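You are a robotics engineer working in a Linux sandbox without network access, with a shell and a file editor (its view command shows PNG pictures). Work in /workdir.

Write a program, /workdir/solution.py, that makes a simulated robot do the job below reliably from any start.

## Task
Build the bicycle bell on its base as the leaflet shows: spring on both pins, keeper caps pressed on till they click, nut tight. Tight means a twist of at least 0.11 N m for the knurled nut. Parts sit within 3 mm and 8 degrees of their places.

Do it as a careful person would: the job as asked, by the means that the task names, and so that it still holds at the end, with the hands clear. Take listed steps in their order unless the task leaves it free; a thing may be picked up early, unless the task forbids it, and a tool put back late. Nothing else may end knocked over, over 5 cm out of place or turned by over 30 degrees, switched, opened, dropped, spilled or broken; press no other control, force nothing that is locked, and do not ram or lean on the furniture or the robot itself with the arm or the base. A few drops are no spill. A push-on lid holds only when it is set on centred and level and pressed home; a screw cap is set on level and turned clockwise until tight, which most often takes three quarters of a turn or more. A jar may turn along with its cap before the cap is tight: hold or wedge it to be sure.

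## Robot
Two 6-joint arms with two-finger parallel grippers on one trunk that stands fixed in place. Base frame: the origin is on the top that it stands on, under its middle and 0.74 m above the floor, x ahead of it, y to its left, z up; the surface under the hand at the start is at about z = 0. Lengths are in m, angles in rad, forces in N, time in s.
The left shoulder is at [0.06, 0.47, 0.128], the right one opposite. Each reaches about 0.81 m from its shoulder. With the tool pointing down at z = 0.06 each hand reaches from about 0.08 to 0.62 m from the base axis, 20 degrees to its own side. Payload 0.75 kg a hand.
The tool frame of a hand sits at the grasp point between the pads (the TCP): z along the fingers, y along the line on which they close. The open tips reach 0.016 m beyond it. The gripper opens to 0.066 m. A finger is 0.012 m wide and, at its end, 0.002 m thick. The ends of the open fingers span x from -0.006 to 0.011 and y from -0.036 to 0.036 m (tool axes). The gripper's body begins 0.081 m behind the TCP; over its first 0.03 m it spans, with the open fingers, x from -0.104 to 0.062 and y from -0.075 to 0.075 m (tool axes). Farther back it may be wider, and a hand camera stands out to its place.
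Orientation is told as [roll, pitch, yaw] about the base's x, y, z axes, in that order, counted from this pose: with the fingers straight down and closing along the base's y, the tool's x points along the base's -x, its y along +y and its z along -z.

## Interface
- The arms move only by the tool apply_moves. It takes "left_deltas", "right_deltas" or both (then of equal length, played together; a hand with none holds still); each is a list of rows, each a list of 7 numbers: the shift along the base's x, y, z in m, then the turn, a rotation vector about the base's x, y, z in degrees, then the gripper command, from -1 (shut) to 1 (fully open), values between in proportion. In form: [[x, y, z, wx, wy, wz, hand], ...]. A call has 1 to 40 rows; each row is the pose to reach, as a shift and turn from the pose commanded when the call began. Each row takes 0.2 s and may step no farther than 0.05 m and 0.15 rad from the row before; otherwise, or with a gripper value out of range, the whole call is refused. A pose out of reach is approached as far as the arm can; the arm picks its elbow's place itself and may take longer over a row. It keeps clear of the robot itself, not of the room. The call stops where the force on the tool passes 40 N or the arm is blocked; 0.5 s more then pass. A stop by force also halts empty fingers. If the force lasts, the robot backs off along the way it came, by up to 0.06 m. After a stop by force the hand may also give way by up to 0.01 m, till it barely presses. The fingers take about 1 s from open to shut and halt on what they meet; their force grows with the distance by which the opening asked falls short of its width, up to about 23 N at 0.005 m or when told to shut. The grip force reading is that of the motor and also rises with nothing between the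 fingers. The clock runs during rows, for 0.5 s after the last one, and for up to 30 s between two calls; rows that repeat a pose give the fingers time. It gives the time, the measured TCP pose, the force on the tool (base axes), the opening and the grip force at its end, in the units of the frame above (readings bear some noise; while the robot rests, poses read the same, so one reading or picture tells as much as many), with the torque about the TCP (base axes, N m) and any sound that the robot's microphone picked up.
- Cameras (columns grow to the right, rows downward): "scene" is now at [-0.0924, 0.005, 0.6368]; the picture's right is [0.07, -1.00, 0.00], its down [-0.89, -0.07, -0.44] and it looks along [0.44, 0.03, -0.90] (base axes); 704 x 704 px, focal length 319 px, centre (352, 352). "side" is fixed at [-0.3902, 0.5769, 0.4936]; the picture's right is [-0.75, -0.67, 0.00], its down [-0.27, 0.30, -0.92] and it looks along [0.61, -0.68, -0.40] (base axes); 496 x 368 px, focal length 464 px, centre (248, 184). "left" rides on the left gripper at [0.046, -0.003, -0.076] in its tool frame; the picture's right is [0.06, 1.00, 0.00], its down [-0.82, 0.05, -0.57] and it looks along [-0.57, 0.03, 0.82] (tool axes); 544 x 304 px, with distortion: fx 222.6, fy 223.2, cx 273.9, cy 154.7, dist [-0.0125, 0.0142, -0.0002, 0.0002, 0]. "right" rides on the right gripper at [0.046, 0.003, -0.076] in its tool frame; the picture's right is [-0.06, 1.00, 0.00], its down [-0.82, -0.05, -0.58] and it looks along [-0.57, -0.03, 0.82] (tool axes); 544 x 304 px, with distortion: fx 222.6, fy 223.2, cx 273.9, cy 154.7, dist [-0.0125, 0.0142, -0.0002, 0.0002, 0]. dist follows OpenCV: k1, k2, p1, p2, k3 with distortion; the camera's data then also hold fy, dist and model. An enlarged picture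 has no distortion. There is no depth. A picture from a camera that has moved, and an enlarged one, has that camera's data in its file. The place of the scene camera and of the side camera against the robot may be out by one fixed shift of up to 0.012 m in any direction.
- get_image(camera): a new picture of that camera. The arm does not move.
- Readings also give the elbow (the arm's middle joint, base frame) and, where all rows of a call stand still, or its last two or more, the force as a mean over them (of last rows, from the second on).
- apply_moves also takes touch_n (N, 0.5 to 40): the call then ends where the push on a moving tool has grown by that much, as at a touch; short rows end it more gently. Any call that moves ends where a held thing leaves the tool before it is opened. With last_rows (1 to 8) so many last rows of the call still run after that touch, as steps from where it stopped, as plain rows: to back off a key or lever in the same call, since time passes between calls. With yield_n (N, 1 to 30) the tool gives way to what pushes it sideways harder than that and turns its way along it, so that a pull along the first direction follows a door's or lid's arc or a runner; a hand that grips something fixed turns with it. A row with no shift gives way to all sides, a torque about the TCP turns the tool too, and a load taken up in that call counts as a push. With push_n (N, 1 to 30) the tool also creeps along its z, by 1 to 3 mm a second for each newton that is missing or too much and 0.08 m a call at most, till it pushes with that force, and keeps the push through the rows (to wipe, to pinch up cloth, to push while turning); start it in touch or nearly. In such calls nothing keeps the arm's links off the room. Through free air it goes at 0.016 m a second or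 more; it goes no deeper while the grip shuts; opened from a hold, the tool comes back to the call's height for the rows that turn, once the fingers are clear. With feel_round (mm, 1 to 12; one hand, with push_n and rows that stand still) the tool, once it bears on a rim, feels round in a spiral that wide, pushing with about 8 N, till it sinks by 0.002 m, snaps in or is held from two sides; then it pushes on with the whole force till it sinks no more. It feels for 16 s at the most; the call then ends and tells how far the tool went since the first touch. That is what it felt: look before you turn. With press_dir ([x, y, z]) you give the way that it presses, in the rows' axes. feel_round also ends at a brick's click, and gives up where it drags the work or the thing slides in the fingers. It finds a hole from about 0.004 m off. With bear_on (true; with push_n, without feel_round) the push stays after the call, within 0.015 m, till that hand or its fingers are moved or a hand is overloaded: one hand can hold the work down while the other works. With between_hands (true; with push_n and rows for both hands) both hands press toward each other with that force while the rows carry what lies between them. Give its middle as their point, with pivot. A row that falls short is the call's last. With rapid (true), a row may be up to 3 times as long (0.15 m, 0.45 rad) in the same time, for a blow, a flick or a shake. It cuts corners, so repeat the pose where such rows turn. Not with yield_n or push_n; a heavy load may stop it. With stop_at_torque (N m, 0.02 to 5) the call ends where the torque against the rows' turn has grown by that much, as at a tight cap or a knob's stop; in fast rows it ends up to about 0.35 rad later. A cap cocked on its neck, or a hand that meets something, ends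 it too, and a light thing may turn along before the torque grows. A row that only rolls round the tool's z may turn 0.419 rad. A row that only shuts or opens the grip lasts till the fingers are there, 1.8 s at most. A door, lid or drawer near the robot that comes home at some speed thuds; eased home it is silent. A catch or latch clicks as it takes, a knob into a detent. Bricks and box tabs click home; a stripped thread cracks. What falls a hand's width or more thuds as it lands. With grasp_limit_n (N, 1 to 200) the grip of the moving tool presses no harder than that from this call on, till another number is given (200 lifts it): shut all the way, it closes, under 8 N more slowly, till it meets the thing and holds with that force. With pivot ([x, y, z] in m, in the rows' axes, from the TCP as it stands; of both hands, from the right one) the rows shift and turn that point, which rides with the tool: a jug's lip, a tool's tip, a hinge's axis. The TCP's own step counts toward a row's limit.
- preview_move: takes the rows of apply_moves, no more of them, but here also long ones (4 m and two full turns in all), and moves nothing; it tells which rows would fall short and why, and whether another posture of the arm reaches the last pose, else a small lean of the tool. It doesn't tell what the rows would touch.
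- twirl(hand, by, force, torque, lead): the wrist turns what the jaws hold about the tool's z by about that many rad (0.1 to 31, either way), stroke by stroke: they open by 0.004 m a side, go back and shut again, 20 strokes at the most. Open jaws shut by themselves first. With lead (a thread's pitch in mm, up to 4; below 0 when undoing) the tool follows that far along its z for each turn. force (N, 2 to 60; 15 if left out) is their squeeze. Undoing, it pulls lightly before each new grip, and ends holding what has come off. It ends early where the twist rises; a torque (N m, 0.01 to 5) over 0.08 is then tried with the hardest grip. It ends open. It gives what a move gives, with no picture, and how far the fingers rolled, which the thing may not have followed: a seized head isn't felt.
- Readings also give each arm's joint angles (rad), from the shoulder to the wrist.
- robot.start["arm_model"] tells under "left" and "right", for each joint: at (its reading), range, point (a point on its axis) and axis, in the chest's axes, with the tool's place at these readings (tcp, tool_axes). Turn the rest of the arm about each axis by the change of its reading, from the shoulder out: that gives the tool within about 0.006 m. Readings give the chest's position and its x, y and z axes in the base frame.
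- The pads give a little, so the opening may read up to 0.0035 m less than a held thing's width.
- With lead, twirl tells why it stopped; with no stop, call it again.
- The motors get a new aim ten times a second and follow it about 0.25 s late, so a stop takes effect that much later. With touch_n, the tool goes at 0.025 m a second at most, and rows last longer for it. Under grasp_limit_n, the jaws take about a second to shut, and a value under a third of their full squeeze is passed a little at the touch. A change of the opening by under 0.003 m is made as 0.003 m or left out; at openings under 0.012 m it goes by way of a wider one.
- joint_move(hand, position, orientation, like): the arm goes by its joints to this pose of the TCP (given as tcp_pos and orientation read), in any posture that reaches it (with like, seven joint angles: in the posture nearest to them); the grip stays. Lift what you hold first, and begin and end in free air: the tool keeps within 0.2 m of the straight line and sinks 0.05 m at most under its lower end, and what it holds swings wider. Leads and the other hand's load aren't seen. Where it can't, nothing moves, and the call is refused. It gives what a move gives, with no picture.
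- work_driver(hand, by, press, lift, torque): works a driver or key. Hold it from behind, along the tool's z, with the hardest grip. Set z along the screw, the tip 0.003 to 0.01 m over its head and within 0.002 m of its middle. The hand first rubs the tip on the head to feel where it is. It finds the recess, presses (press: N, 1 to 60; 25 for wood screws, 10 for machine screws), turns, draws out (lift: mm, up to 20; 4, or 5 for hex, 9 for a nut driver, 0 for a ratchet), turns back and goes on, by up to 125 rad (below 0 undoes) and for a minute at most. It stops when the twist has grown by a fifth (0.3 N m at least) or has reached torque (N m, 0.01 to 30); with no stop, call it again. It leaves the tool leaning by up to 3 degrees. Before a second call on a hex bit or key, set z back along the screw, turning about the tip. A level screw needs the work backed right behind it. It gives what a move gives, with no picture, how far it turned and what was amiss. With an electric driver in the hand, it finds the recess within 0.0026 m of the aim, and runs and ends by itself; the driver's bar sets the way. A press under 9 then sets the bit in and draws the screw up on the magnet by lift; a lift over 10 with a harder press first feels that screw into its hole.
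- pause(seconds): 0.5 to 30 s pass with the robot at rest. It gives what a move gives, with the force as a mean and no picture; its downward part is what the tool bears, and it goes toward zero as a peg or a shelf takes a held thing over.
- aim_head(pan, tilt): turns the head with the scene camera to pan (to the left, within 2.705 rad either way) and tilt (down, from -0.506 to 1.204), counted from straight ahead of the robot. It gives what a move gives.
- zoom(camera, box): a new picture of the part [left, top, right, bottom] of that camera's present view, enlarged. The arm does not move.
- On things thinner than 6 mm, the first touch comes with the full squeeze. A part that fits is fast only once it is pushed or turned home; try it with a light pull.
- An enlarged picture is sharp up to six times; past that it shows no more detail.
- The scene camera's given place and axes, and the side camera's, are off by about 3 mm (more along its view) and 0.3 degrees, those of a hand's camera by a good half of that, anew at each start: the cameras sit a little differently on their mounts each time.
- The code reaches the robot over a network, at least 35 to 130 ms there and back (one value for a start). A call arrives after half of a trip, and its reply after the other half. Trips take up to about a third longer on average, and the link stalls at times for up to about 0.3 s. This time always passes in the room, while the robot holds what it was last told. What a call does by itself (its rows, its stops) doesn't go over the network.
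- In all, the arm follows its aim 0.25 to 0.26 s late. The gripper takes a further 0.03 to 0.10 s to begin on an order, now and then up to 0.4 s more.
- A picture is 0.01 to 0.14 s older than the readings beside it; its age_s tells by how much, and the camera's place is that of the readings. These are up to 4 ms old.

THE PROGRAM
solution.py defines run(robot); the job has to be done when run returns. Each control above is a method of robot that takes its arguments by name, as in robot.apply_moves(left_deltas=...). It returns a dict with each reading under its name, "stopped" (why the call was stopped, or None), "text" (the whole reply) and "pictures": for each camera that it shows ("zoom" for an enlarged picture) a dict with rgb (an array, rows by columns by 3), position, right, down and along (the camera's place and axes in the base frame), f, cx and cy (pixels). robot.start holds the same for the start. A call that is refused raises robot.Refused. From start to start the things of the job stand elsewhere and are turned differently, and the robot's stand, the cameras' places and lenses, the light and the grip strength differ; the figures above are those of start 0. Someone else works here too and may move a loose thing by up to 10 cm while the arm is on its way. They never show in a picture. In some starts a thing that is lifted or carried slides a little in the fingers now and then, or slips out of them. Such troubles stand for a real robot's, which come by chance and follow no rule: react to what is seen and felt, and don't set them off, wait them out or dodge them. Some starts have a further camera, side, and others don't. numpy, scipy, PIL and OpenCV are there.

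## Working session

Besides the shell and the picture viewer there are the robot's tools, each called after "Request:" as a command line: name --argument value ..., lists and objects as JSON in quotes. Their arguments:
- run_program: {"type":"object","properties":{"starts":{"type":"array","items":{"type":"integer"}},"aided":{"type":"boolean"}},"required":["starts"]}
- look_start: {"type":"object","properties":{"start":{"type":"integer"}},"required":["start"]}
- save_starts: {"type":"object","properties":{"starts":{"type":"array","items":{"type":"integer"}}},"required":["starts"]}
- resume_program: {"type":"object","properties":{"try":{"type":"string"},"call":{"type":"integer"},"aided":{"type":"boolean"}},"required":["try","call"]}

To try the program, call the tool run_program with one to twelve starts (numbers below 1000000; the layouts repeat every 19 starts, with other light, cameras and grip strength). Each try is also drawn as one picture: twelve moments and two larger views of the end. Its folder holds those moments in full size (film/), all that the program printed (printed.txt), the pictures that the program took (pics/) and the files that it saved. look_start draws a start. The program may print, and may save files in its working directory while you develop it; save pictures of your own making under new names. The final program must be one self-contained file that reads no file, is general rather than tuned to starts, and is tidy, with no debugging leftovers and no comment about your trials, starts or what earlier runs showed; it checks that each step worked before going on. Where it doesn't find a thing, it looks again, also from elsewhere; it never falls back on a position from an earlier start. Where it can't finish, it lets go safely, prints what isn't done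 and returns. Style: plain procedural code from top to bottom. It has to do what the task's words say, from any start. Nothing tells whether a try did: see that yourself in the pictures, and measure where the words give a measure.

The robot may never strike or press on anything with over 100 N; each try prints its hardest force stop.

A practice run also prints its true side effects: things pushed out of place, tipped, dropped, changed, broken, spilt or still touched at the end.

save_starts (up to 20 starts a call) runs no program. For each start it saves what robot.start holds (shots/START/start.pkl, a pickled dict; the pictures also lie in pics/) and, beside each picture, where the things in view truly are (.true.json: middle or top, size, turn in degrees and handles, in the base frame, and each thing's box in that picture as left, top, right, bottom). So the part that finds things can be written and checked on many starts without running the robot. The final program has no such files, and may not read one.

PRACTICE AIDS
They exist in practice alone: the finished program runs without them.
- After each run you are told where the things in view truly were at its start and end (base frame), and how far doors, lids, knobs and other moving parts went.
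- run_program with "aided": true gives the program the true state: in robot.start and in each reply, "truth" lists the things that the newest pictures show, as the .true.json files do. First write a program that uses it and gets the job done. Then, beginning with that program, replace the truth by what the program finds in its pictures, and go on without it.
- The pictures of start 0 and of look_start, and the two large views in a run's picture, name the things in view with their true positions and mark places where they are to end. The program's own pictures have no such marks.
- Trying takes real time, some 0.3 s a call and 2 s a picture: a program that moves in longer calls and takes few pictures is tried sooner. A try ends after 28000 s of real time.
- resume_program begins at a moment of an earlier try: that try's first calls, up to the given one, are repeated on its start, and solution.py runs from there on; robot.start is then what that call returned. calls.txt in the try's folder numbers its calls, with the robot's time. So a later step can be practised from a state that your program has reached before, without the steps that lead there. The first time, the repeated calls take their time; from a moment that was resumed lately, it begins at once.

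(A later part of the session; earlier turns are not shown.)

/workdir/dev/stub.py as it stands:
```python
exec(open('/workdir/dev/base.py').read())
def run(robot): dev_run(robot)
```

```bash
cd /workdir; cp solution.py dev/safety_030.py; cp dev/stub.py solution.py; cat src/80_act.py
```

```text
# ---------------------------------------------------------------- looking with the hands

GOOD_MATCH = 0.28


def spread_in(frame, origin, sigmas):
    """Covariance of a pose at origin, from spreads in mm and degrees along and about the axes of a frame."""
    axes = frame[:3, :3]
    mix = np.block([[axes, np.cross(axes.T, origin - frame[:3, 3]).T], [np.zeros((3, 3)), axes]])
    return mix @ np.diag(np.r_[np.array(sigmas[:3]) * MM, np.radians(sigmas[3:])] ** 2) @ mix.T


def hand_covers(world, hand, *apart_from):
    """What may hide something at the bell from a hand's camera, apart from the base itself."""
    others = [part for part in world["parts"] if not any(part is other for other in apart_from)]
    covers = [finger_cover(hand)] + [(part["shape"], part["frame"], 0.4 * MM) for part in others if part["built"]]
    return covers + [(part["shape"], grip_frame(hand) @ hand["hold"], MM) for part in others if part is hand["held"]]


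def sight_fingers(world, hand):
    """Finds where the fingertips lie before the hand's camera."""
    frame, shape = grip_frame(hand), fingers_shape(hand["opening"])
    view = zoom_on(world, hand["name"], carry(frame, shape["points"]), 8 * MM)
    seen, match, _ = locate(shape, [frame], [view], spread(3, 3, 0.2, 0.2), 6 * MM)
    trace_view('fingers', view, [(shape, seen)])
    trace('fingers', match, carry(inverse(true_tool(hand)), seen[:3, 3]) * 1e3)
    if match > GOOD_MATCH:
        hand["tips"] = carry(inverse(true_tool(hand)), seen[:3, 3])
    return match > GOOD_MATCH


def sight_fixed(world, hand, shape, frame, covariance, reach, but=None):
    """Fits something whose frame is known in a hand's camera, and mends the hand's pose by it."""
    view, covers = zoom_on(world, hand["name"], carry(frame, shape["points"]), reach), hand_covers(world, hand, but)
    deeper = unit(frame[:3, 3] - view["frame"][:3, 3]) * math.sqrt(covariance[2, 2])
    guesses = [shifted(frame, share * deeper) for share in (0, 0.9, -0.9, 1.8, -1.8)]
    seen, match, _ = locate(shape, guesses, [view], covariance, reach, covers, 8)
    trace_view('fixed', view, [(shape, seen)], covers)
    trace('  fixed', match, gap(frame, seen) * DEG, hand['offset'] * 1e3, np.degrees(turn_of(hand['lean'])))
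    if match > 0.22:
        correct(hand, seen, frame)
        hand["at_bell"] = hand["lean"], hand["offset"]
    return match > 0.22


def sight_surroundings(world, hand, view):
    """Mends a hand's pose by all that is known and shows in its whole picture. Tells whether that was enough."""
    eye, covers = view["frame"], hand_covers(world, hand)
    loose = [(part["shape"], part["frame"]) for part in world["parts"] if part["rest"] and part["frame"] is not None]
    fixed = [(shape, frame) for shape, frame in world["fixed"][1:] if shape is not world["leaflet"]]
    scene = dict(pieces=[(shape, inverse(eye) @ frame) for shape, frame in fixed[:1] + loose + fixed[1:]])
    starts = [(0.5, eye)]
    for guess in (eye @ spun(z=twist) for twist in (0, 3, -3)):
        for score, shift in slide(scene, guess, view, 36, covers, 2):
            starts.append((score * (1 - (norm(shift) / 70) ** 2), guess @ pose(rotation=turn(np.array([-shift[1], shift[0], 0]) / view["f"]))))
    covariance = spread_in(true_tool(hand), eye[:3, 3], (5, 5, 5, 3, 3, 3))
    fits = [refine(scene, start, [view], eye, covariance, covers, (6.0, 3.0, 1.5, 1.0))
            for _, start in sorted(starts, key=lambda item: -item[0])[:4]]
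    seen, match, _ = max(fits, key=lambda fit: fit[1])
    count = len(seen_edges(scene, seen, view, covers)[0])
    trace_view('around', view, [(scene, seen)], covers[:1])
    trace('  around', match, count, gap(eye, seen) * DEG)
    if match < 0.33 or count < 150:
        return False
    correct(hand, seen, eye)
    view["frame"] = eye @ inverse(seen) @ eye
    return True


def sight_bell(world, hand, rough):
    """Mends a hand's pose by the bell's base or, once that is covered, by the dome."""
    dome = part_of(world, "dome")
    if dome["built"]:
        seat = seat_of(world, dome)
        require(sight_fixed(world, hand, dome["shape"], seat, spread(8, 5, 0.05, 0.05), 0.015 if rough else 4 * MM, dome), "the dome was not seen")
        sight_fixed(world, hand, world["crown"], seat, spread(0.7, 0.2, 0.05, 0.05), 1.5 * MM, dome)
        return
    if rough:
        require(sight_fixed(world, hand, world["stand"], world["bell"], spread(12, 9, 3, 3), 0.03), "the stand was not seen")
    require(sight_fixed(world, hand, world["dish"], world["bell"], spread(2, 2, 1, 1), 3 * MM), "the base was not seen")


def close_up(world, hand, part, reach):
    return zoom_on(world, hand["name"], carry(part["frame"], part["corners"]), reach + 3 * MM)


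def fit_part(view, part, covariance, reach, covers, turns=(np.eye(4),), depths=(0,)):
    """Fits a part near its known frame. Gives the frame and the match.

    The search starts from each of the turns, and from each of the depths, which are shares of its distance."""
    about, away = pose(part["middle"]), carry(part["frame"], part["middle"]) - view["frame"][:3, 3]
    guesses = [shifted(part["frame"], depth * away) @ about @ turned @ inverse(about) for turned in turns for depth in depths]
    seen, match, _ = locate(part["shape"], guesses, [view], covariance, reach, covers)
    trace_view(part['kind'], view, [(part["shape"], seen)], covers)
    trace('  part', part['name'], match, gap(part['frame'], seen) * DEG)
    return seen, match


def grips(hand, part):
    return part["width"] - 3.8 * MM < hand["opening"] < part["width"] + 1.5 * MM


def sight_held(world, hand):
    """Measures how the part lies between the fingers; it may have slid or twisted there."""
    part, frame = hand["held"], grip_frame(hand)
    part["frame"] = frame @ hand["hold"]
    require(grips(hand, part), "it has left the fingers")
    covers = [finger_cover(hand), (world["post"], world["bell"], 0.5 * MM)]
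    covariance = spread_in(frame, part["frame"][:3, 3], (1.5, 0.6, 1.0, 1.5, 2.5, 4))
    seen, match = fit_part(close_up(world, hand, part, 3 * MM), part, covariance, 3 * MM, covers)
    if match < max(0.4, 0.8 * hand["match"]):
        axes = part["frame"][:3, :3].T @ frame[:3, :3]
        turns = [spun(*pitch * axes[:, 1]) @ spun(z=yaw) for pitch in sorted(range(-40, 41, 10), key=abs)
                 for yaw in ((0, 6, -6, 12, -12) if part["period"] > 90 else (0,))]
        wider = fit_part(close_up(world, hand, part, 8 * MM), part, 9 * covariance, 8 * MM, covers, turns)
        seen, match = wider if wider[1] > 1.15 * match else (seen, match)
    hand["unseen"] = 0 if match > GOOD_MATCH else hand["unseen"] + 1
    require(hand["unseen"] < 3, "it was not seen in the fingers")
    if match > GOOD_MATCH:
        part["frame"], hand["hold"], hand["match"] = seen, inverse(frame) @ seen, max(match, 0.9 * hand["match"])


def sight_built(world, hand, part, swing, loose=False):
    """Measures a part on the bell that may have swung by so many degrees or, if loose, be off its seat."""
    riders = [other for other in world["parts"] if other["host"] is part and other["built"] and part["kind"] == "rotor"]
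    place = seat_of(world, part)[:3, 3] + UP * part["drop"] * (part["kind"] == "nut") / 2
    model = dict(part, frame=pose(place, turn(UP * math.radians(yaw_of(part["frame"])))))
    if part["kind"] == "spring":
        model["frame"], swing = seat_of(world, part), 0
    if riders:
        model["shape"] = rotor_shape(*([other["seat"][0] for other in riders if other["kind"] == kind] for kind in ("ring", "cap")))
    covers = hand_covers(world, hand, part, *riders, part["kind"] == "spring" and part["host"]) + [(world["post"], world["bell"], 0)]
    turns = [spun(z=yaw) for yaw in (sorted(range(-swing, swing + 1, 5), key=abs) if part["period"] > 90 else (0,))]
    view = close_up(world, hand, model, 4 * MM if loose else 1.5 * MM)
    seen, match = fit_part(view, model, spread(0.7, 0.7, 1.0, 4 if swing else 1), 1.4 * MM, covers, turns)
    if loose:
        turns = [spun(z=yaw) for yaw in (0, 7, -7)] if part["kind"] == "spring" else turns
        free = fit_part(view, model, spread(2, 2, 2, 4), 4 * MM, covers, turns, (0, -0.02, 0.02, -0.04))
        seen, match = free if free[1] > (1.0 if part["kind"] == "nut" else 1.15) * match else (seen, match)
    if match > GOOD_MATCH:
        part["frame"] = seen
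        for rider in riders:
            rider["frame"] = seat_of(world, rider)
    return match > GOOD_MATCH


def follow_part(world, hand, part, reach):
    """Fits a part that is to be taken in a hand's camera. What it seems shifted by is put down to the hand."""
    covers = hand_covers(world, hand, part) + [(world["post" if part["frame"][2, 3] > 0.07 else "stand"], world["bell"], MM)]
    turns = [spun(z=yaw) for yaw in ((0, -6, 6) if part["period"] and reach > 5 * MM else (0,))]
    depths = (0, -0.04, 0.04) if reach > 3 * MM else (0,)
    rolls = part["kind"] == "spring" and not part["rest"]
    covariance = spread(reach / MM, min(reach / MM, 4), 8 if rolls else 1, 3)
    seen, match = fit_part(close_up(world, hand, part, reach), part, covariance, reach, covers, turns, depths)
    # A part's peg looks much like the part.
    found = match > (0.36 if part["rest"] and not part["built"] else GOOD_MATCH)
    if found:
        shift = carry(part["frame"], part["middle"]) - carry(seen, part["middle"])
        hand["offset"], part["frame"] = hand["offset"] + shift, shifted(seen, shift)
    return found


# ---------------------------------------------------------------- taking and placing

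def bring(world, hand, frame):
    """Parks the other hand, and takes this one to a frame in free air."""
    for other in world["hands"].values():
        if other is not hand:
            park(obstacles(standing(world)), other)
    travel(obstacles(standing(world)), hand, frame)


def look_from(world, hands, point, distance, side=None):
    """Brings one of the hands to where it sees a point. Gives that hand and its whole picture, or None."""
    lookout = plan_lookout(world, hands, point, distance, side)
    if lookout is None:
        return None
    hand, frame = lookout
    trust_bell(hand)
    set_opening(hand, FULL_OPENING)
    bring(world, hand, frame)
    view = zoom_on(world, hand["name"])
    view["placed"] = sight_surroundings(world, hand, view)
    learn_table(world, view)
    return hand, view


def pick(world, part, plan):
    """Takes a part and lifts it. One that is not seen gets a second look before it counts as lost."""
    hand, grip, back = plan["hand"], plan["grip"], plan["back"]
    set_opening(hand, plan["opening"], grasp_limit_n=200)
    bring(world, hand, shifted(part["frame"] @ grip, (plan["distance"] + 0.02) * back))
    if not part["rest"]:
        sight_surroundings(world, hand, zoom_on(world, hand["name"]))
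    part["failed"].append((hand["name"], part["frame"] @ grip))
    for reach, height, last in ((0.015, plan["distance"] - 0.01, 5 * MM), (4 * MM, 0.012, 3 * MM), (2 * MM, 0.0, 2 * MM)):
        if not follow_part(world, hand, part, reach):
            part["frame"], part["sure"] = None if len(part["failed"]) % 2 == 0 else part["frame"], False
            raise Mishap("it was not at its place")
        short = sink(hand, shifted(part["frame"] @ grip, height * back), back=back, last=last)
        require(short < 4 * MM, "the fingers did not get down to it")
    set_opening(hand, 0.0, grasp_limit_n=part["squeeze"])
    trace('  shut', hand['opening'] * 1e3)
    hand.update(held=part, hold=inverse(grip_frame(hand)) @ part["frame"], match=0.0, unseen=1)
    part["rest"] = None
    sight_held(world, hand)
    rise(hand, plan["distance"], back)
    sight_held(world, hand)
    part["failed"].pop()


def let_go(world, hand, distance, share=1.0):
    """Opens as wide as there is room for, and draws back."""
    part, frame = hand["held"], grip_frame(hand)
    part["frame"] = frame @ hand["hold"]
    blocks = obstacles(standing(world))
    roomy = clearance(blocks, shifted(frame, 3 * MM * UP), wide_opening(part))[0] > 2.5 * MM
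    hand["held"] = None
    set_opening(hand, wide_opening(part) if roomy else release_opening(part), grasp_limit_n=200)
    trace('  open', roomy, gap(frame, grip_frame(hand))[:3] * 1e3)
    rise(hand, distance, share=share)


def put_down(world, hand):
    """Sets the held part down at a free place."""
    part, blocks = hand["held"], obstacles(standing(world))
    trust_bell(hand)
    place = plan_place(blocks, free_spots(world, blocks, part), hand, part, inverse(hand["hold"]))[1]
    require(place is not None, "there is no place to put it down")
    frame = place @ inverse(hand["hold"])
    trace('  put down', place[:3, 3] * 1e3, lean_of(place))
    bring(world, hand, shifted(frame, HOVER * UP))
    sink(hand, shifted(frame, 0.011 * UP), last=4 * MM)
    short = sink(hand, shifted(frame, -0.012 * UP), guided=True)
    trace('  short', short * 1e3)
    hand["offset"] = hand["offset"] + (0.012 - short) * UP
    let_go(world, hand, HOVER, 0.5)
    part["sure"] = False


def shove(world, part, hand, frame, shift):
    """Pushes a part along the table with the shut fingertips."""
    back = -frame[:3, 2]
    trust_bell(hand)
    set_opening(hand, 0.0, grasp_limit_n=200)
    bring(world, hand, shifted(frame, 2 * HOVER * back))
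    sight_surroundings(world, hand, zoom_on(world, hand["name"]))
    for reach, height, last in ((0.015, 0.02, 4 * MM), (4 * MM, 0.0, 2 * MM)):
        follow_part(world, hand, part, reach)
        require(sink(hand, shifted(frame, height * back), back=back, last=last) < 4 * MM, "the fingers did not get behind it")
    short = sink(hand, shifted(frame, shift), back=-unit(shift), last=5 * MM)
    part["frame"], part["rest"] = shifted(part["frame"], unit(shift) * max(0, norm(shift) - short - 6 * MM)), None
    rise(hand, 2 * HOVER, back)


def aim(world, hand, height):
    """The grip frame at which the held part is so far above its seat."""
    return shifted(seat_of(world, hand["held"]) @ hand["turn"] @ inverse(hand["hold"]), height * UP)


def lower(world, hand, height, **options):
    return sink(hand, aim(world, hand, height), hand["hold"][:3, 3], **options)


def rehearse(world, part, plan):
    """Looks at the bell from where the hand will hold the dome, which then hides it."""
    hand, frame = plan["hand"], seat_of(world, part) @ plan["seat_turn"] @ plan["grip"]
    trust_bell(hand)
    set_opening(hand, FULL_OPENING)
    bring(world, hand, shifted(frame, hover_over(world, part) * UP))
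    sight_bell(world, hand, True)
    sink(hand, shifted(frame, (part["entry"] + 3 * MM) * UP), last=5 * MM)
    sight_bell(world, hand, False)


def line_up(world, hand):
    """Lowers the held part in stages till its bore meets the pin. Before each, it is measured against its seat."""
    part = hand["held"]
    entry = SHOULDER_HEIGHT if part["kind"] == "rotor" else part["entry"]
    stages = (part["entry"] + 0.02, 5 * MM), (entry + 9 * MM, 3 * MM), (entry - MM, 2 * MM)
    for index, (height, last) in enumerate(stages):
        sight_held(world, hand)
        if part["kind"] != "dome":
            sight_bell(world, hand, index == 0)
        if part["host"] and part["kind"] != "nut" and index < 2:
            sight_built(world, hand, part["host"], 0 if index else 10)
        trace('  at', gap(aim(world, hand, 0), grip_frame(hand)) * DEG)
        lower(world, hand, height, last=last, waits=5 * (index == 2))


def send_home(world, hand):
    """Takes the part from the top of its pin down to its seat. Tells whether it got there."""
    part = hand["held"]
    short = lower(world, hand, part["drop"], last=2.5 * MM, guided=True)
    trace('  short', short * 1e3)
    if part["kind"] not in ("spring", "cap", "nut") or hand["clicked"]:
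        return short < part["slack"] or hand["clicked"]
    # These enter by so little, or slip past their pins so easily, that only the camera can tell.
    sight_held(world, hand)
    sight_bell(world, hand, False)
    if part["kind"] == "spring":
        return short < part["slack"] and np.linalg.norm(off_seat(world, part)[:, :2], axis=1).max() < 2 * MM
    miss = part["frame"][:3, 3] - seat_of(world, part)[:3, 3]
    trace('  entered', miss * 1e3)
    return hand["clicked"] or miss[2] < (part["entry"] + part["drop"]) / 2 or (part["kind"] == "nut" and norm(miss[:2]) < 0.8 * MM)


def askew(world, part):
    """By how many degrees a part is turned from its seat."""
    return wrapped(yaw_of(part["frame"]) - yaw_of(seat_of(world, part)), part["period"]) if part["period"] > 90 else 0


def off_seat(world, part):
    """How far a part's bore, or each of the spring's eyes, is from where it is to end."""
    ends = np.array([[-SPRING_EYE, 0, 0], [SPRING_EYE, 0, 0]] if part["kind"] == "spring" else [[0, 0, 0]]) * MM
    miss = np.array([min(carry(part["frame"], ends) - end, key=norm) for end in carry(seat_of(world, part), ends)])
    trace('  off', part['name'], miss.ravel() * 1e3, askew(world, part), lean_of(part['frame']))
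    return miss


def sits(world, part):
    """Whether a part, as last measured, is on its pin or pins and down on its seat."""
    miss = off_seat(world, part)
    farthest, highest = (3.5 * MM, part["entry"] + MM) if part["kind"] == "nut" else (2.2 * MM, 2.5 * MM)
    return np.linalg.norm(miss[:, :2], axis=1).max() < farthest and -2.5 * MM < miss[:, 2].min() and miss[:, 2].max() < highest


def seen_seated(world, hand, part):
    """Whether the hand's camera shows a part at its place; None if it does not show it at all."""
    if part["kind"] != "dome":
        sight_bell(world, hand, True)
    if part["host"] and part["kind"] != "nut":
        sight_built(world, hand, part["host"], 25 if part["kind"] == "cap" else 10)
    return sits(world, part) if sight_built(world, hand, part, 15, True) else None


def check_seated(world, hand, part):
    """Makes sure that a part which was just let go sits at its place, if need be by a second look from elsewhere."""
    part["built"] = True
    verdict = seen_seated(world, hand, part)
    trace_truth(world, part)
    if not verdict and look_from(world, [hand], seat_of(world, part)[:3, 3], 0.075, -grip_frame(hand)[:3, 0]):
        verdict = seen_seated(world, hand, part)
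    part["built"] = bool(verdict) or part["fast"]
    if verdict is None and not part["built"]:
        part["frame"] = None
    require(part["built"], "it does not sit at its place")


def seat(world, hand):
    """Puts the held part on its seat, lets go of it and checks it."""
    part, hand["clicked"] = hand["held"], False
    trust_bell(hand)
    bring(world, hand, aim(world, hand, hover_over(world, part) + 5 * MM))
    for tries_left in (4, 3, 2, 1, 0):
        line_up(world, hand)
        home = send_home(world, hand)
        trace('  seated', home, gap(aim(world, hand, 0), grip_frame(hand)) * DEG)
        if home:
            break
        require(tries_left, "it does not go onto its pin")
        rise(hand, 0.03, share=0.5)
    part["fast"] = hand["clicked"] and part["kind"] == "cap"
    let_go(world, hand, hover_over(world, part))
    check_seated(world, hand, part)


# ---------------------------------------------------------------- making fast

ROLL_AXIS = np.array([-4.0, 0, 0]) * MM  # in the grip frame
STROKE = 5.4
TIGHT = 0.18


def press_on(world, cap):
    """Presses a cap till it clicks, with the shut fingertips, which cannot slide along it."""
    plan = plan_press(world, cap)
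    require(plan, "no hand can press it")
    hand, frame = plan
    hand["clicked"] = False
    trust_bell(hand)
    set_opening(hand, 0.0)
    bring(world, hand, shifted(frame, (HOVER + 5 * MM) * UP))
    sight_bell(world, hand, True)
    sink(hand, shifted(frame, 0.012 * UP), last=4 * MM)
    require(follow_part(world, hand, cap, 4 * MM), "it was not seen under the fingers")
    trace_checkpoint(world, 'press')
    sink(hand, shifted(frame, MM * UP))
    press(hand, 34)
    cap["fast"] = hand["clicked"]
    rise(hand, HOVER)
    set_opening(hand, 0.04)
    check_seated(world, hand, cap)
    require(cap["fast"], "it did not click")


def turn_straight(world, part):
    """Turns a seated part about its pin till it points as the leaflet shows."""
    for _ in range(3):
        trace('  askew', askew(world, part))
        plan = plan_turning(world, part) if abs(askew(world, part)) > 3.5 else None
        if plan is None:
            return
        hand, frame = plan["hand"], part["frame"] @ plan["grip"]
        trust_bell(hand)
        set_opening(hand, wide_opening(part))
        bring(world, hand, shifted(frame, (HOVER + 0.015) * UP))
        for height, last in ((0.015, 4 * MM), (0.0, 2 * MM)):
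            sight_bell(world, hand, height > 0)
            sight_built(world, hand, part, 5)
            require(sink(hand, shifted(part["frame"] @ plan["grip"], height * UP), last=last) < 4 * MM, "the fingers did not get down to it")
        set_opening(hand, 0.0)
        about, angle = pose(part["frame"][:3, 3]), -askew(world, part)
        swing = about @ spun(z=angle) @ inverse(about)
        send(hand, [nudged(hand["command"], gap(true_tool(hand), swing @ true_tool(hand)) * share) for share in (0.5, 1, 1)])
        part["frame"] = swing @ part["frame"]
        set_opening(hand, wide_opening(part))
        rise(hand, HOVER + 0.015)
        sight_bell(world, hand, True)
        sight_built(world, hand, part, 15)
        trace_truth(world, part)


def twist(hand):
    """The torque with which the hand's roll is resisted."""
    return -hand["read"][:3, 2] @ hand["reply"][hand["name"] + "_ft_torque"]


def straddle(world, hand, nut):
    """Brings the open fingers around the nut, with the wrist's axis on the post, unless they are there."""
    def goal(height):
        heading = math.radians(yaw_of(grip_frame(hand) @ pose(rotation=DOWN)))
        return pose(seat_of(world, nut)[:3, 3] + height * UP, turn(UP * heading) @ DOWN) @ pose(-ROLL_AXIS)

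    sight_bell(world, hand, True)
    miss = gap(goal(0), grip_frame(hand))
    trace('  straddle', miss * DEG)
    if norm(miss[:2]) > 3 * MM or not 1.2 * MM < miss[2] < 7 * MM:
        if miss[2] < 0.02:
            rise(hand, 0.022)
        sink(hand, goal(0.016), ROLL_AXIS, last=4 * MM)
        sight_bell(world, hand, False)
        require(sink(hand, goal(5 * MM), ROLL_AXIS) < 3 * MM, "the fingers did not get down to it")


def tighten(hand):
    """Turns on in small steps till the twist is well over what is asked. Tells whether it came to that."""
    for _ in range(8):
        roll(hand, 0.045)
        trace('   twist', twist(hand))
        if twist(hand) > TIGHT:
            return True
        if hand["sense"] * arm_angles(hand, hand["read"])[5] > 2.88:
            break
    return False


def screw_on(world, nut):
    """Turns the nut down stroke by stroke, and tight."""
    hand, frame = plan_screwing(world, nut)
    trust_bell(hand)
    set_opening(hand, 0.03)
    bring(world, hand, frame)
    by_joints(hand, hand["command"], angles_now(hand, hand["command"]))
    for _ in range(14):
        roll(hand, -STROKE / 2 - hand["sense"] * arm_angles(hand, hand["command"])[5])
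        straddle(world, hand, nut)
        set_opening(hand, 0.0)
        tight = grips(hand, nut) and not roll(hand, STROKE, stop_at_torque=0.08) and tighten(hand)
        set_opening(hand, 0.03)
        if tight or not sight_built(world, hand, nut, 0, True):
            break
    rise(hand, HOVER)
    check_seated(world, hand, nut)
    nut["fast"] = tight and nut["frame"][2, 3] < seat_of(world, nut)[2, 3] + 2.5 * MM
    require(nut["fast"], "it did not come tight")
```

```bash
cd /workdir; cat src/70_plan.py
```

```text
# ---------------------------------------------------------------- choosing hands and grips

HOVER = 0.035
SHOVE = 0.035
TILTS = (0, 12, -12, 24, -24, 36, -36, 48, -48)


def part_of(world, name):
    return next(part for part in world["parts"] if part["name"] == name)


def seat_of(world, part):
    """The frame in which a part is to end."""
    if part["kind"] == "spring":
        first = carry(part["host"]["frame"], np.array([*PIN_ON_LEVER, 3.1]) * MM)
        second = carry(world["bell"], np.array([*SPRING_PIN, 3.1]) * MM)
        return pose([*(first + second)[:2] / 2, second[2]], turn(UP * math.atan2(*(second - first)[1::-1])))
    host = part["host"]["frame"] if part["host"] else world["bell"]
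    return pose(carry(host, np.array(part["seat"]) * MM), turn(UP * math.radians(yaw_of(host))))


def hover_over(world, part):
    """How far above its seat a part is brought first: well over the post."""
    return max(part["entry"] + 0.025, DISH_HEIGHT + POST_HEIGHT + 0.015 - seat_of(world, part)[2, 3])


def wide_opening(part):
    return part["width"] + 0.010


def release_opening(part):
    return max(part["width"] + 0.005, 0.0125)


def grip_on(part, yaw, tilt, shallow=0.0):
    """A grip frame in the part's frame. A tilted hand holds with the lower corners of its fingertips."""
    sine, cosine = abs(math.sin(math.radians(tilt))), abs(math.cos(math.radians(tilt)))
    aside = 2.5 * MM * np.clip(math.sin(math.radians(2 * tilt)) / 0.75, -1, 1)
    deepest = part["band"] - part["floor"] - shallow
    depth = np.clip((deepest - (4.92 * MM - abs(aside)) * sine) / max(cosine, 0.1), min(deepest, 1.2 * MM), deepest)
    return pose([0, 0, part["band"]]) @ spun(z=yaw) @ spun(y=tilt) @ pose(rotation=DOWN) @ pose([aside, 0, depth])


def grips_for(part, tilts=TILTS):
    """The ways of holding a part, each with its cost.

    The spring is held by its ends, since it would roll between fingers that close on its coil."""
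    yaws = [90] if part["kind"] == "spring" else np.arange(0, max(1, part["period"] - 2), 15)
    return [((tilt / 35) ** 2 + 0.6 * shallow, grip_on(part, yaw, tilt, shallow * MM))
            for tilt in tilts for yaw in yaws for shallow in part["shallows"]]


def alike_turns(part):
    return [spun(z=yaw) for yaw in np.arange(0, 359, part["period"] or (15 if part["rest"] else 7.5))]


def reach_cost(hand, frame, rise):
    """The strain of working at a frame that is approached from so far above."""
    angles = arm_angles(hand, as_read(hand, frame))
    top = arm_angles(hand, as_read(hand, shifted(frame, rise * UP)), angles[4])
    if top[2] < 0.5 or abs(top[4]) < 0.25 or abs(top[3] - angles[3]) > 0.7 or (top != within_limits(hand, top)).any():
        return math.inf
    return strain(hand, angles)


def room_cost(blocks, hand, frame, opening, back, distance, flare=0.0):
    """The cost of the tightest place on the way to a frame. With flare, more room is wanted farther back."""
    cost = 0.0
    for step in np.linspace(3 * MM, distance, max(3, int(distance / 0.013) if flare else 0)):
        tips, body = clearance(blocks, shifted(frame, step * back), opening)
        if tips < 1.6 * MM or body < 6 * MM:
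            return math.inf
        cost = max(cost, 400 * max(0, 4 * MM + flare * step - tips) + 50 * max(0, 0.03 - body))
    return cost if arm_clearance(blocks, hand, arm_angles(hand, as_read(hand, frame))) > 0 else math.inf


def mast_cost(frame, opening):
    """The cost of fingers near the mast's foot, which the arm shuns by readings that may be a centimetre off."""
    corners = np.concatenate([finger_corners(opening, side, back) for side in (-1, 1) for back in (0, 15, 30, 45)])
    corners = carry(frame, corners * MM)
    return 700 * max(0, MAST_FOOT + 0.015 - np.linalg.norm(corners[corners[:, 2] < 0.045, :2], axis=1).min(initial=1))


def approach(world, blocks, hand, frame, opening, slanted):
    """The cost and the way of coming to a frame on the table: from above, or else along the fingers."""
    if clearance(blocks, frame, opening)[0] > 0.1 * MM:
        ways = [(0.0, UP, HOVER), (0.5, -frame[:3, 2], 2 * HOVER)]
        for extra, back, distance in ways[:2 if slanted else 1]:
            # The hand arrives some millimetres off its aim, so it starts from where there is room for that.
            while distance < 0.11 and min(clearance(blocks, shifted(frame, (distance + 0.02) * back), opening)) < 0.012:
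                distance += 0.015
            eyes = [carry(shifted(frame, step * back) @ pose(-hand["tips"]), world["lenses"][hand["name"]]["mount"][:3, 3])
                    for step in (0.01, distance)]
            cost = room_cost(blocks, hand, frame, opening, back, distance, 0.05)
            spot = frame[None, :3, 3] + 6 * MM * UP
            blind = frame[2, 3] < DISH_HEIGHT and any(hidden(world["stand"], world["bell"], eye, spot, 4 * MM)[0] for eye in eyes)
            if cost < math.inf and not blind:
                return cost + extra + mast_cost(frame, opening), back, distance
    return math.inf, None, None


def cheapest(options, finish_cost, bound=math.inf):
    """The best of (cost, choice) options once finish_cost(choice) has added the rest of each cost."""
    best = bound, None
    for cost, choice in sorted(options, key=lambda item: item[0]):
        if cost >= best[0]:
            break
        rest, result = finish_cost(choice)
        if cost + rest < best[0]:
            best = cost + rest, result
    return best if best[1] is not None else (math.inf, None)


def plan_pick(world, blocks, hand, part, grip, bound=math.inf):
    """The cost of taking a part by this grip, and the way to do it. Ways that have failed cost more."""
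    def finish_cost(choice):
        turned, opening = choice
        frame = part["frame"] @ turned @ grip
        if clearance(itself, frame, part["width"] + 2 * MM)[0] < 0:
            return math.inf, None
        cost, back, distance = approach(world, blocks, hand, frame, opening, not part["rest"] or part["kind"] == "spring")
        return cost, dict(hand=hand, grip=turned @ grip, turned=turned, back=back, distance=distance, opening=opening)

    itself = obstacles([(part["shape"], part["frame"])])
    options = []
    for turned in alike_turns(part):
        frame = part["frame"] @ turned @ grip
        if frame[2, 2] < -0.55:
            failures = sum(norm(gap(frame, other)[3:]) < 0.4 for name, other in part["failed"] if name == hand["name"])
            cost = reach_cost(hand, frame, HOVER) + 1.2 * failures
            options.append((cost, (turned, wide_opening(part))))
            if not part["rest"]:
                options.append((cost + 0.9, (turned, release_opening(part))))
    return cheapest(options, finish_cost, bound)


def plan_seat(world, blocks, hand, part, grip, bound=math.inf):
    """The cost of seating a part that is held by this grip, and the turn in which to do it."""
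    seat, rise, options = seat_of(world, part), hover_over(world, part), []
    for turned in alike_turns(part):
        frame = shifted(seat @ turned @ grip, part["entry"] * UP)
        options.append((reach_cost(hand, frame, rise - part["entry"]), turned))
    seat = shifted(seat, (part["drop"] - MM) * UP)
    return cheapest(options, lambda turned: (room_cost(blocks, hand, seat @ turned @ grip, release_opening(part), UP, rise), turned), bound)


def plan_direct(world, part):
    """The best hand and grip for taking a part from where it lies straight to its seat."""
    around, others = obstacles(standing(world)), obstacles(standing(world, part))

    def finish_cost(choice):
        hand, grip = choice
        seat_cost, turned = plan_seat(world, others, hand, part, grip)
        pick_cost, plan = plan_pick(world, around, hand, part, grip) if seat_cost < math.inf else (math.inf, None)
        return seat_cost + pick_cost, plan and dict(plan, seat_turn=turned @ inverse(plan["turned"]))

    grips = grips_for(part, (0,) if part["kind"] == "nut" else TILTS)
    return cheapest([(cost, (hand, grip)) for hand in world["hands"].values() for cost, grip in grips], finish_cost, 9)


def plan_turning(world, part):
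    """The best hand and grip for turning a part where it sits."""
    blocks = obstacles(standing(world))
    options = [(cost + 0.3 * hand["parked"], (hand, grip)) for hand in world["hands"].values() for cost, grip in grips_for(part)]
    return cheapest(options, lambda choice: plan_pick(world, blocks, choice[0], part, choice[1]))[1]


def plan_press(world, part):
    """A hand and a grip frame for pressing on a cap with the shut fingertips."""
    top, blocks, options = carry(part["frame"], [0, 0, part["corners"][:, 2].max()]), obstacles(standing(world, part)), []
    for hand, yaw, lean in itertools.product(world["hands"].values(), range(0, 360, 15), (0, 7, 14, 20)):
        frame = pose(top, facing(hand, pose(top))) @ spun(y=-lean) @ spun(z=yaw) @ pose(rotation=DOWN)
        cost = (lean / 10) ** 2 + abs(math.cos(math.radians(yaw))) * lean / 10 + 0.3 * hand["parked"]
        options.append((cost + reach_cost(hand, frame, HOVER), (hand, frame)))
    return cheapest(options, lambda choice: (room_cost(blocks, *choice, 0.0, UP, HOVER), choice))[1]


def plan_screwing(world, nut):
    """The hand that stands best upright over the nut, and its grip frame above it."""
    options = []
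    for hand in world["hands"].values():
        frame = pose(seat_of(world, nut)[:3, 3], facing(hand, world["bell"]) @ DOWN)
        options.append((reach_cost(hand, frame, HOVER) + 0.3 * hand["parked"], hand, shifted(frame, HOVER * UP)))
    return min(options, key=lambda option: option[0])[1:]


def free_spots(world, blocks, part):
    """Level places with room for a part, those first that both hands reach."""
    grid = np.array([[x, y, z] for x in np.arange(0.08, 0.46, 0.02) for y in np.arange(-0.3, 0.31, 0.02) for z in (0, BOARD_TOP)])
    ring = round_points(0, 0, part["radius"] + 0.012, 0, 12)
    spots = []
    for spot in grid:
        solid_below = spot[2] == 0 or room_for(blocks, spot + ring - 3 * MM * UP).max() < 0
        if solid_below and room_for(blocks, spot + np.r_[ring, 0.5 * ring] + 4 * MM * UP).min() > 2 * MM:
            far = max(norm((spot - hand["shoulder"])[:2]) for hand in world["hands"].values())
            room = room_for(blocks, spot + np.array([[0, 0, 0.07], [0, 0, 0.11]])).min()
            spots.append((20 * max(0, far - 0.53) + 15 * max(0, 0.07 - room) + 5 * max(0, 0.11 - norm((spot - world["bell"][:3, 3])[:2])), spot))
    chosen = []
    for cost, spot in sorted(spots, key=lambda item: item[0]):
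        if len(chosen) < 5 and all(norm(spot - other) > 0.05 for _, other in chosen):
            chosen.append((cost, spot))
    return chosen


def plan_place(blocks, spots, hand, part, grip):
    """The cost and the frame of setting down a part held by this grip: upright, or from upside down on its side."""
    yaw, tilt = math.degrees(math.atan2(-grip[0, 1], grip[1, 1])), math.degrees(math.atan2(grip[2, 0], -grip[2, 2]))
    options = []
    for (spot_cost, spot), heading, rest in itertools.product(spots, range(0, 360, 20), (0, 10, 20, 30)):
        ending = -math.copysign(rest + (90 if abs(tilt) > 110 else 0), tilt)
        turned = spun(z=heading) @ spun(y=ending) @ spun(z=-yaw)
        corners = carry(turned, part["corners"] - part["middle"])
        place = pose(spot - corners[:, 2].min() * UP) @ turned @ pose(-part["middle"])
        options.append((spot_cost + (rest / 12) ** 2 + reach_cost(hand, place @ grip, HOVER), place))
    return cheapest(options, lambda place: (room_cost(blocks, hand, place @ grip, wide_opening(part), UP, HOVER), place))


def plan_relay(world, part):
    """The best way of taking a part to set it down where it can be taken better."""
    around, others = obstacles(standing(world)), obstacles(standing(world, part))
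    spots = free_spots(world, others, part)
    tilts = (116, -116, 128, -128, 140, -140) if lean_of(part["frame"]) > 135 else range(-72, 73, 6)

    def finish_cost(choice):
        hand, grip = choice
        pick_cost, plan = plan_pick(world, around, hand, part, grip)
        return pick_cost + (plan_place(others, spots, hand, part, grip)[0] if plan else 0), plan

    return cheapest([(0.3 * cost, (hand, grip)) for hand in world["hands"].values() for cost, grip in grips_for(part, tilts)], finish_cost)


def crowding(blocks, part, spot, level):
    """How much stands beside and above a part that lies at a spot."""
    beside = room_for(blocks, round_points(*spot, part["radius"] + 0.01, level + 4 * MM, 12))
    above = room_for(blocks, np.array([[*spot, z] for z in (0.06, 0.08, 0.11)]))
    return 0.3 * (beside < 0).sum() + 100 * max(0, 0.045 - above.min())


def plan_shove(world, part):
    """A hand, a grip frame and a shift with which the shut fingertips push a hemmed-in part into the open."""
    others, around = obstacles(standing(world, part)), obstacles(standing(world))
    skin, middle = obstacles([(part["shape"], part["frame"])])["points"], carry(part["frame"], part["middle"])
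    level, options = skin[:, 2].min(), []
    slants = [(0, 0), *itertools.product((12, 24, 36, 48), range(-90, 91, 30))]
    for heading in range(0, 360, 15):
        way = spun(z=heading)[:3, 0]
        if min(room_for(others, skin[::4] + share * SHOVE * way + 2 * MM * UP).min() for share in (0.3, 0.6, 1)) < 0:
            continue
        end = (middle + SHOVE * way)[:2]
        crowded = crowding(others, part, end, level)
        if crowded > 0.9 * crowding(others, part, middle[:2], level):
            continue
        far = min(norm(end - hand["shoulder"][:2]) for hand in world["hands"].values())
        start = middle - way * (((middle - skin[skin[:, 2] < level + 0.012]) @ way).max() + 9 * MM)
        for (lean, sway), yaw in itertools.product(slants, range(0, 360, 30)):
            axes = spun(z=heading + sway) @ spun(y=-lean) @ spun(z=yaw - sway) @ pose(rotation=DOWN)
            frame = shifted(axes, [*start[:2], level + 1.5 * MM + 5 * MM * abs(axes[2, 0])])
            cost = crowded + 40 * max(0, far - 0.52) + (lean / 40) ** 2 + 0.5 * (yaw % 90 > 0)
            options += [(cost, (hand, frame, SHOVE * way)) for hand in world["hands"].values()]

    def finish_cost(choice):
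        hand, frame, shift = choice
        cost = 0.0
        for blocks, place in ((around, frame), (others, shifted(frame, shift))):
            cost += reach_cost(hand, place, HOVER) / 2 + mast_cost(place, 0.0)
            if cost < math.inf:
                cost += room_cost(blocks, hand, place, 0.0, -frame[:3, 2], 2 * HOVER)
        return cost, choice

    return cheapest(options, finish_cost)[1]


def plan_lookout(world, hands, point, distance, side=None):
    """A hand and a grip frame from which its camera sees a point, if possible from a given side."""
    placed = standing(world)
    blocks, options = obstacles(placed), []
    for hand, yaw, tilt in itertools.product(hands, range(0, 360, 20), (0, 15, -15, 30, -30, 45, -45)):
        frame = pose(point) @ spun(z=yaw) @ spun(y=tilt) @ pose(rotation=DOWN) @ pose([0, 0, -distance])
        eye = carry(frame @ pose(-hand["tips"]), world["lenses"][hand["name"]]["mount"][:3, 3])
        slant = 0 if side is None else 3 * norm(unit(eye - point)[:2] - 0.45 * side[:2])
        options.append((reach_cost(hand, frame, 0.01) + (tilt / 35) ** 2 + slant + 0.3 * hand["parked"], (hand, frame, eye)))

    def finish_cost(choice):
        hand, frame, eye = choice
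        room = travel_room(blocks, hand, arm_angles(hand, as_read(hand, frame)))
        blind = any(hidden(shape, place, eye, np.array([point + 0.06 * UP * (point[2] > 0.05)]), 4 * MM)[0] for shape, place in world["fixed"])
        return math.inf if room < 0.015 else 3 * blind + 60 * max(0, 0.035 - room), (hand, frame)

    return cheapest(options, finish_cost)[1]
```

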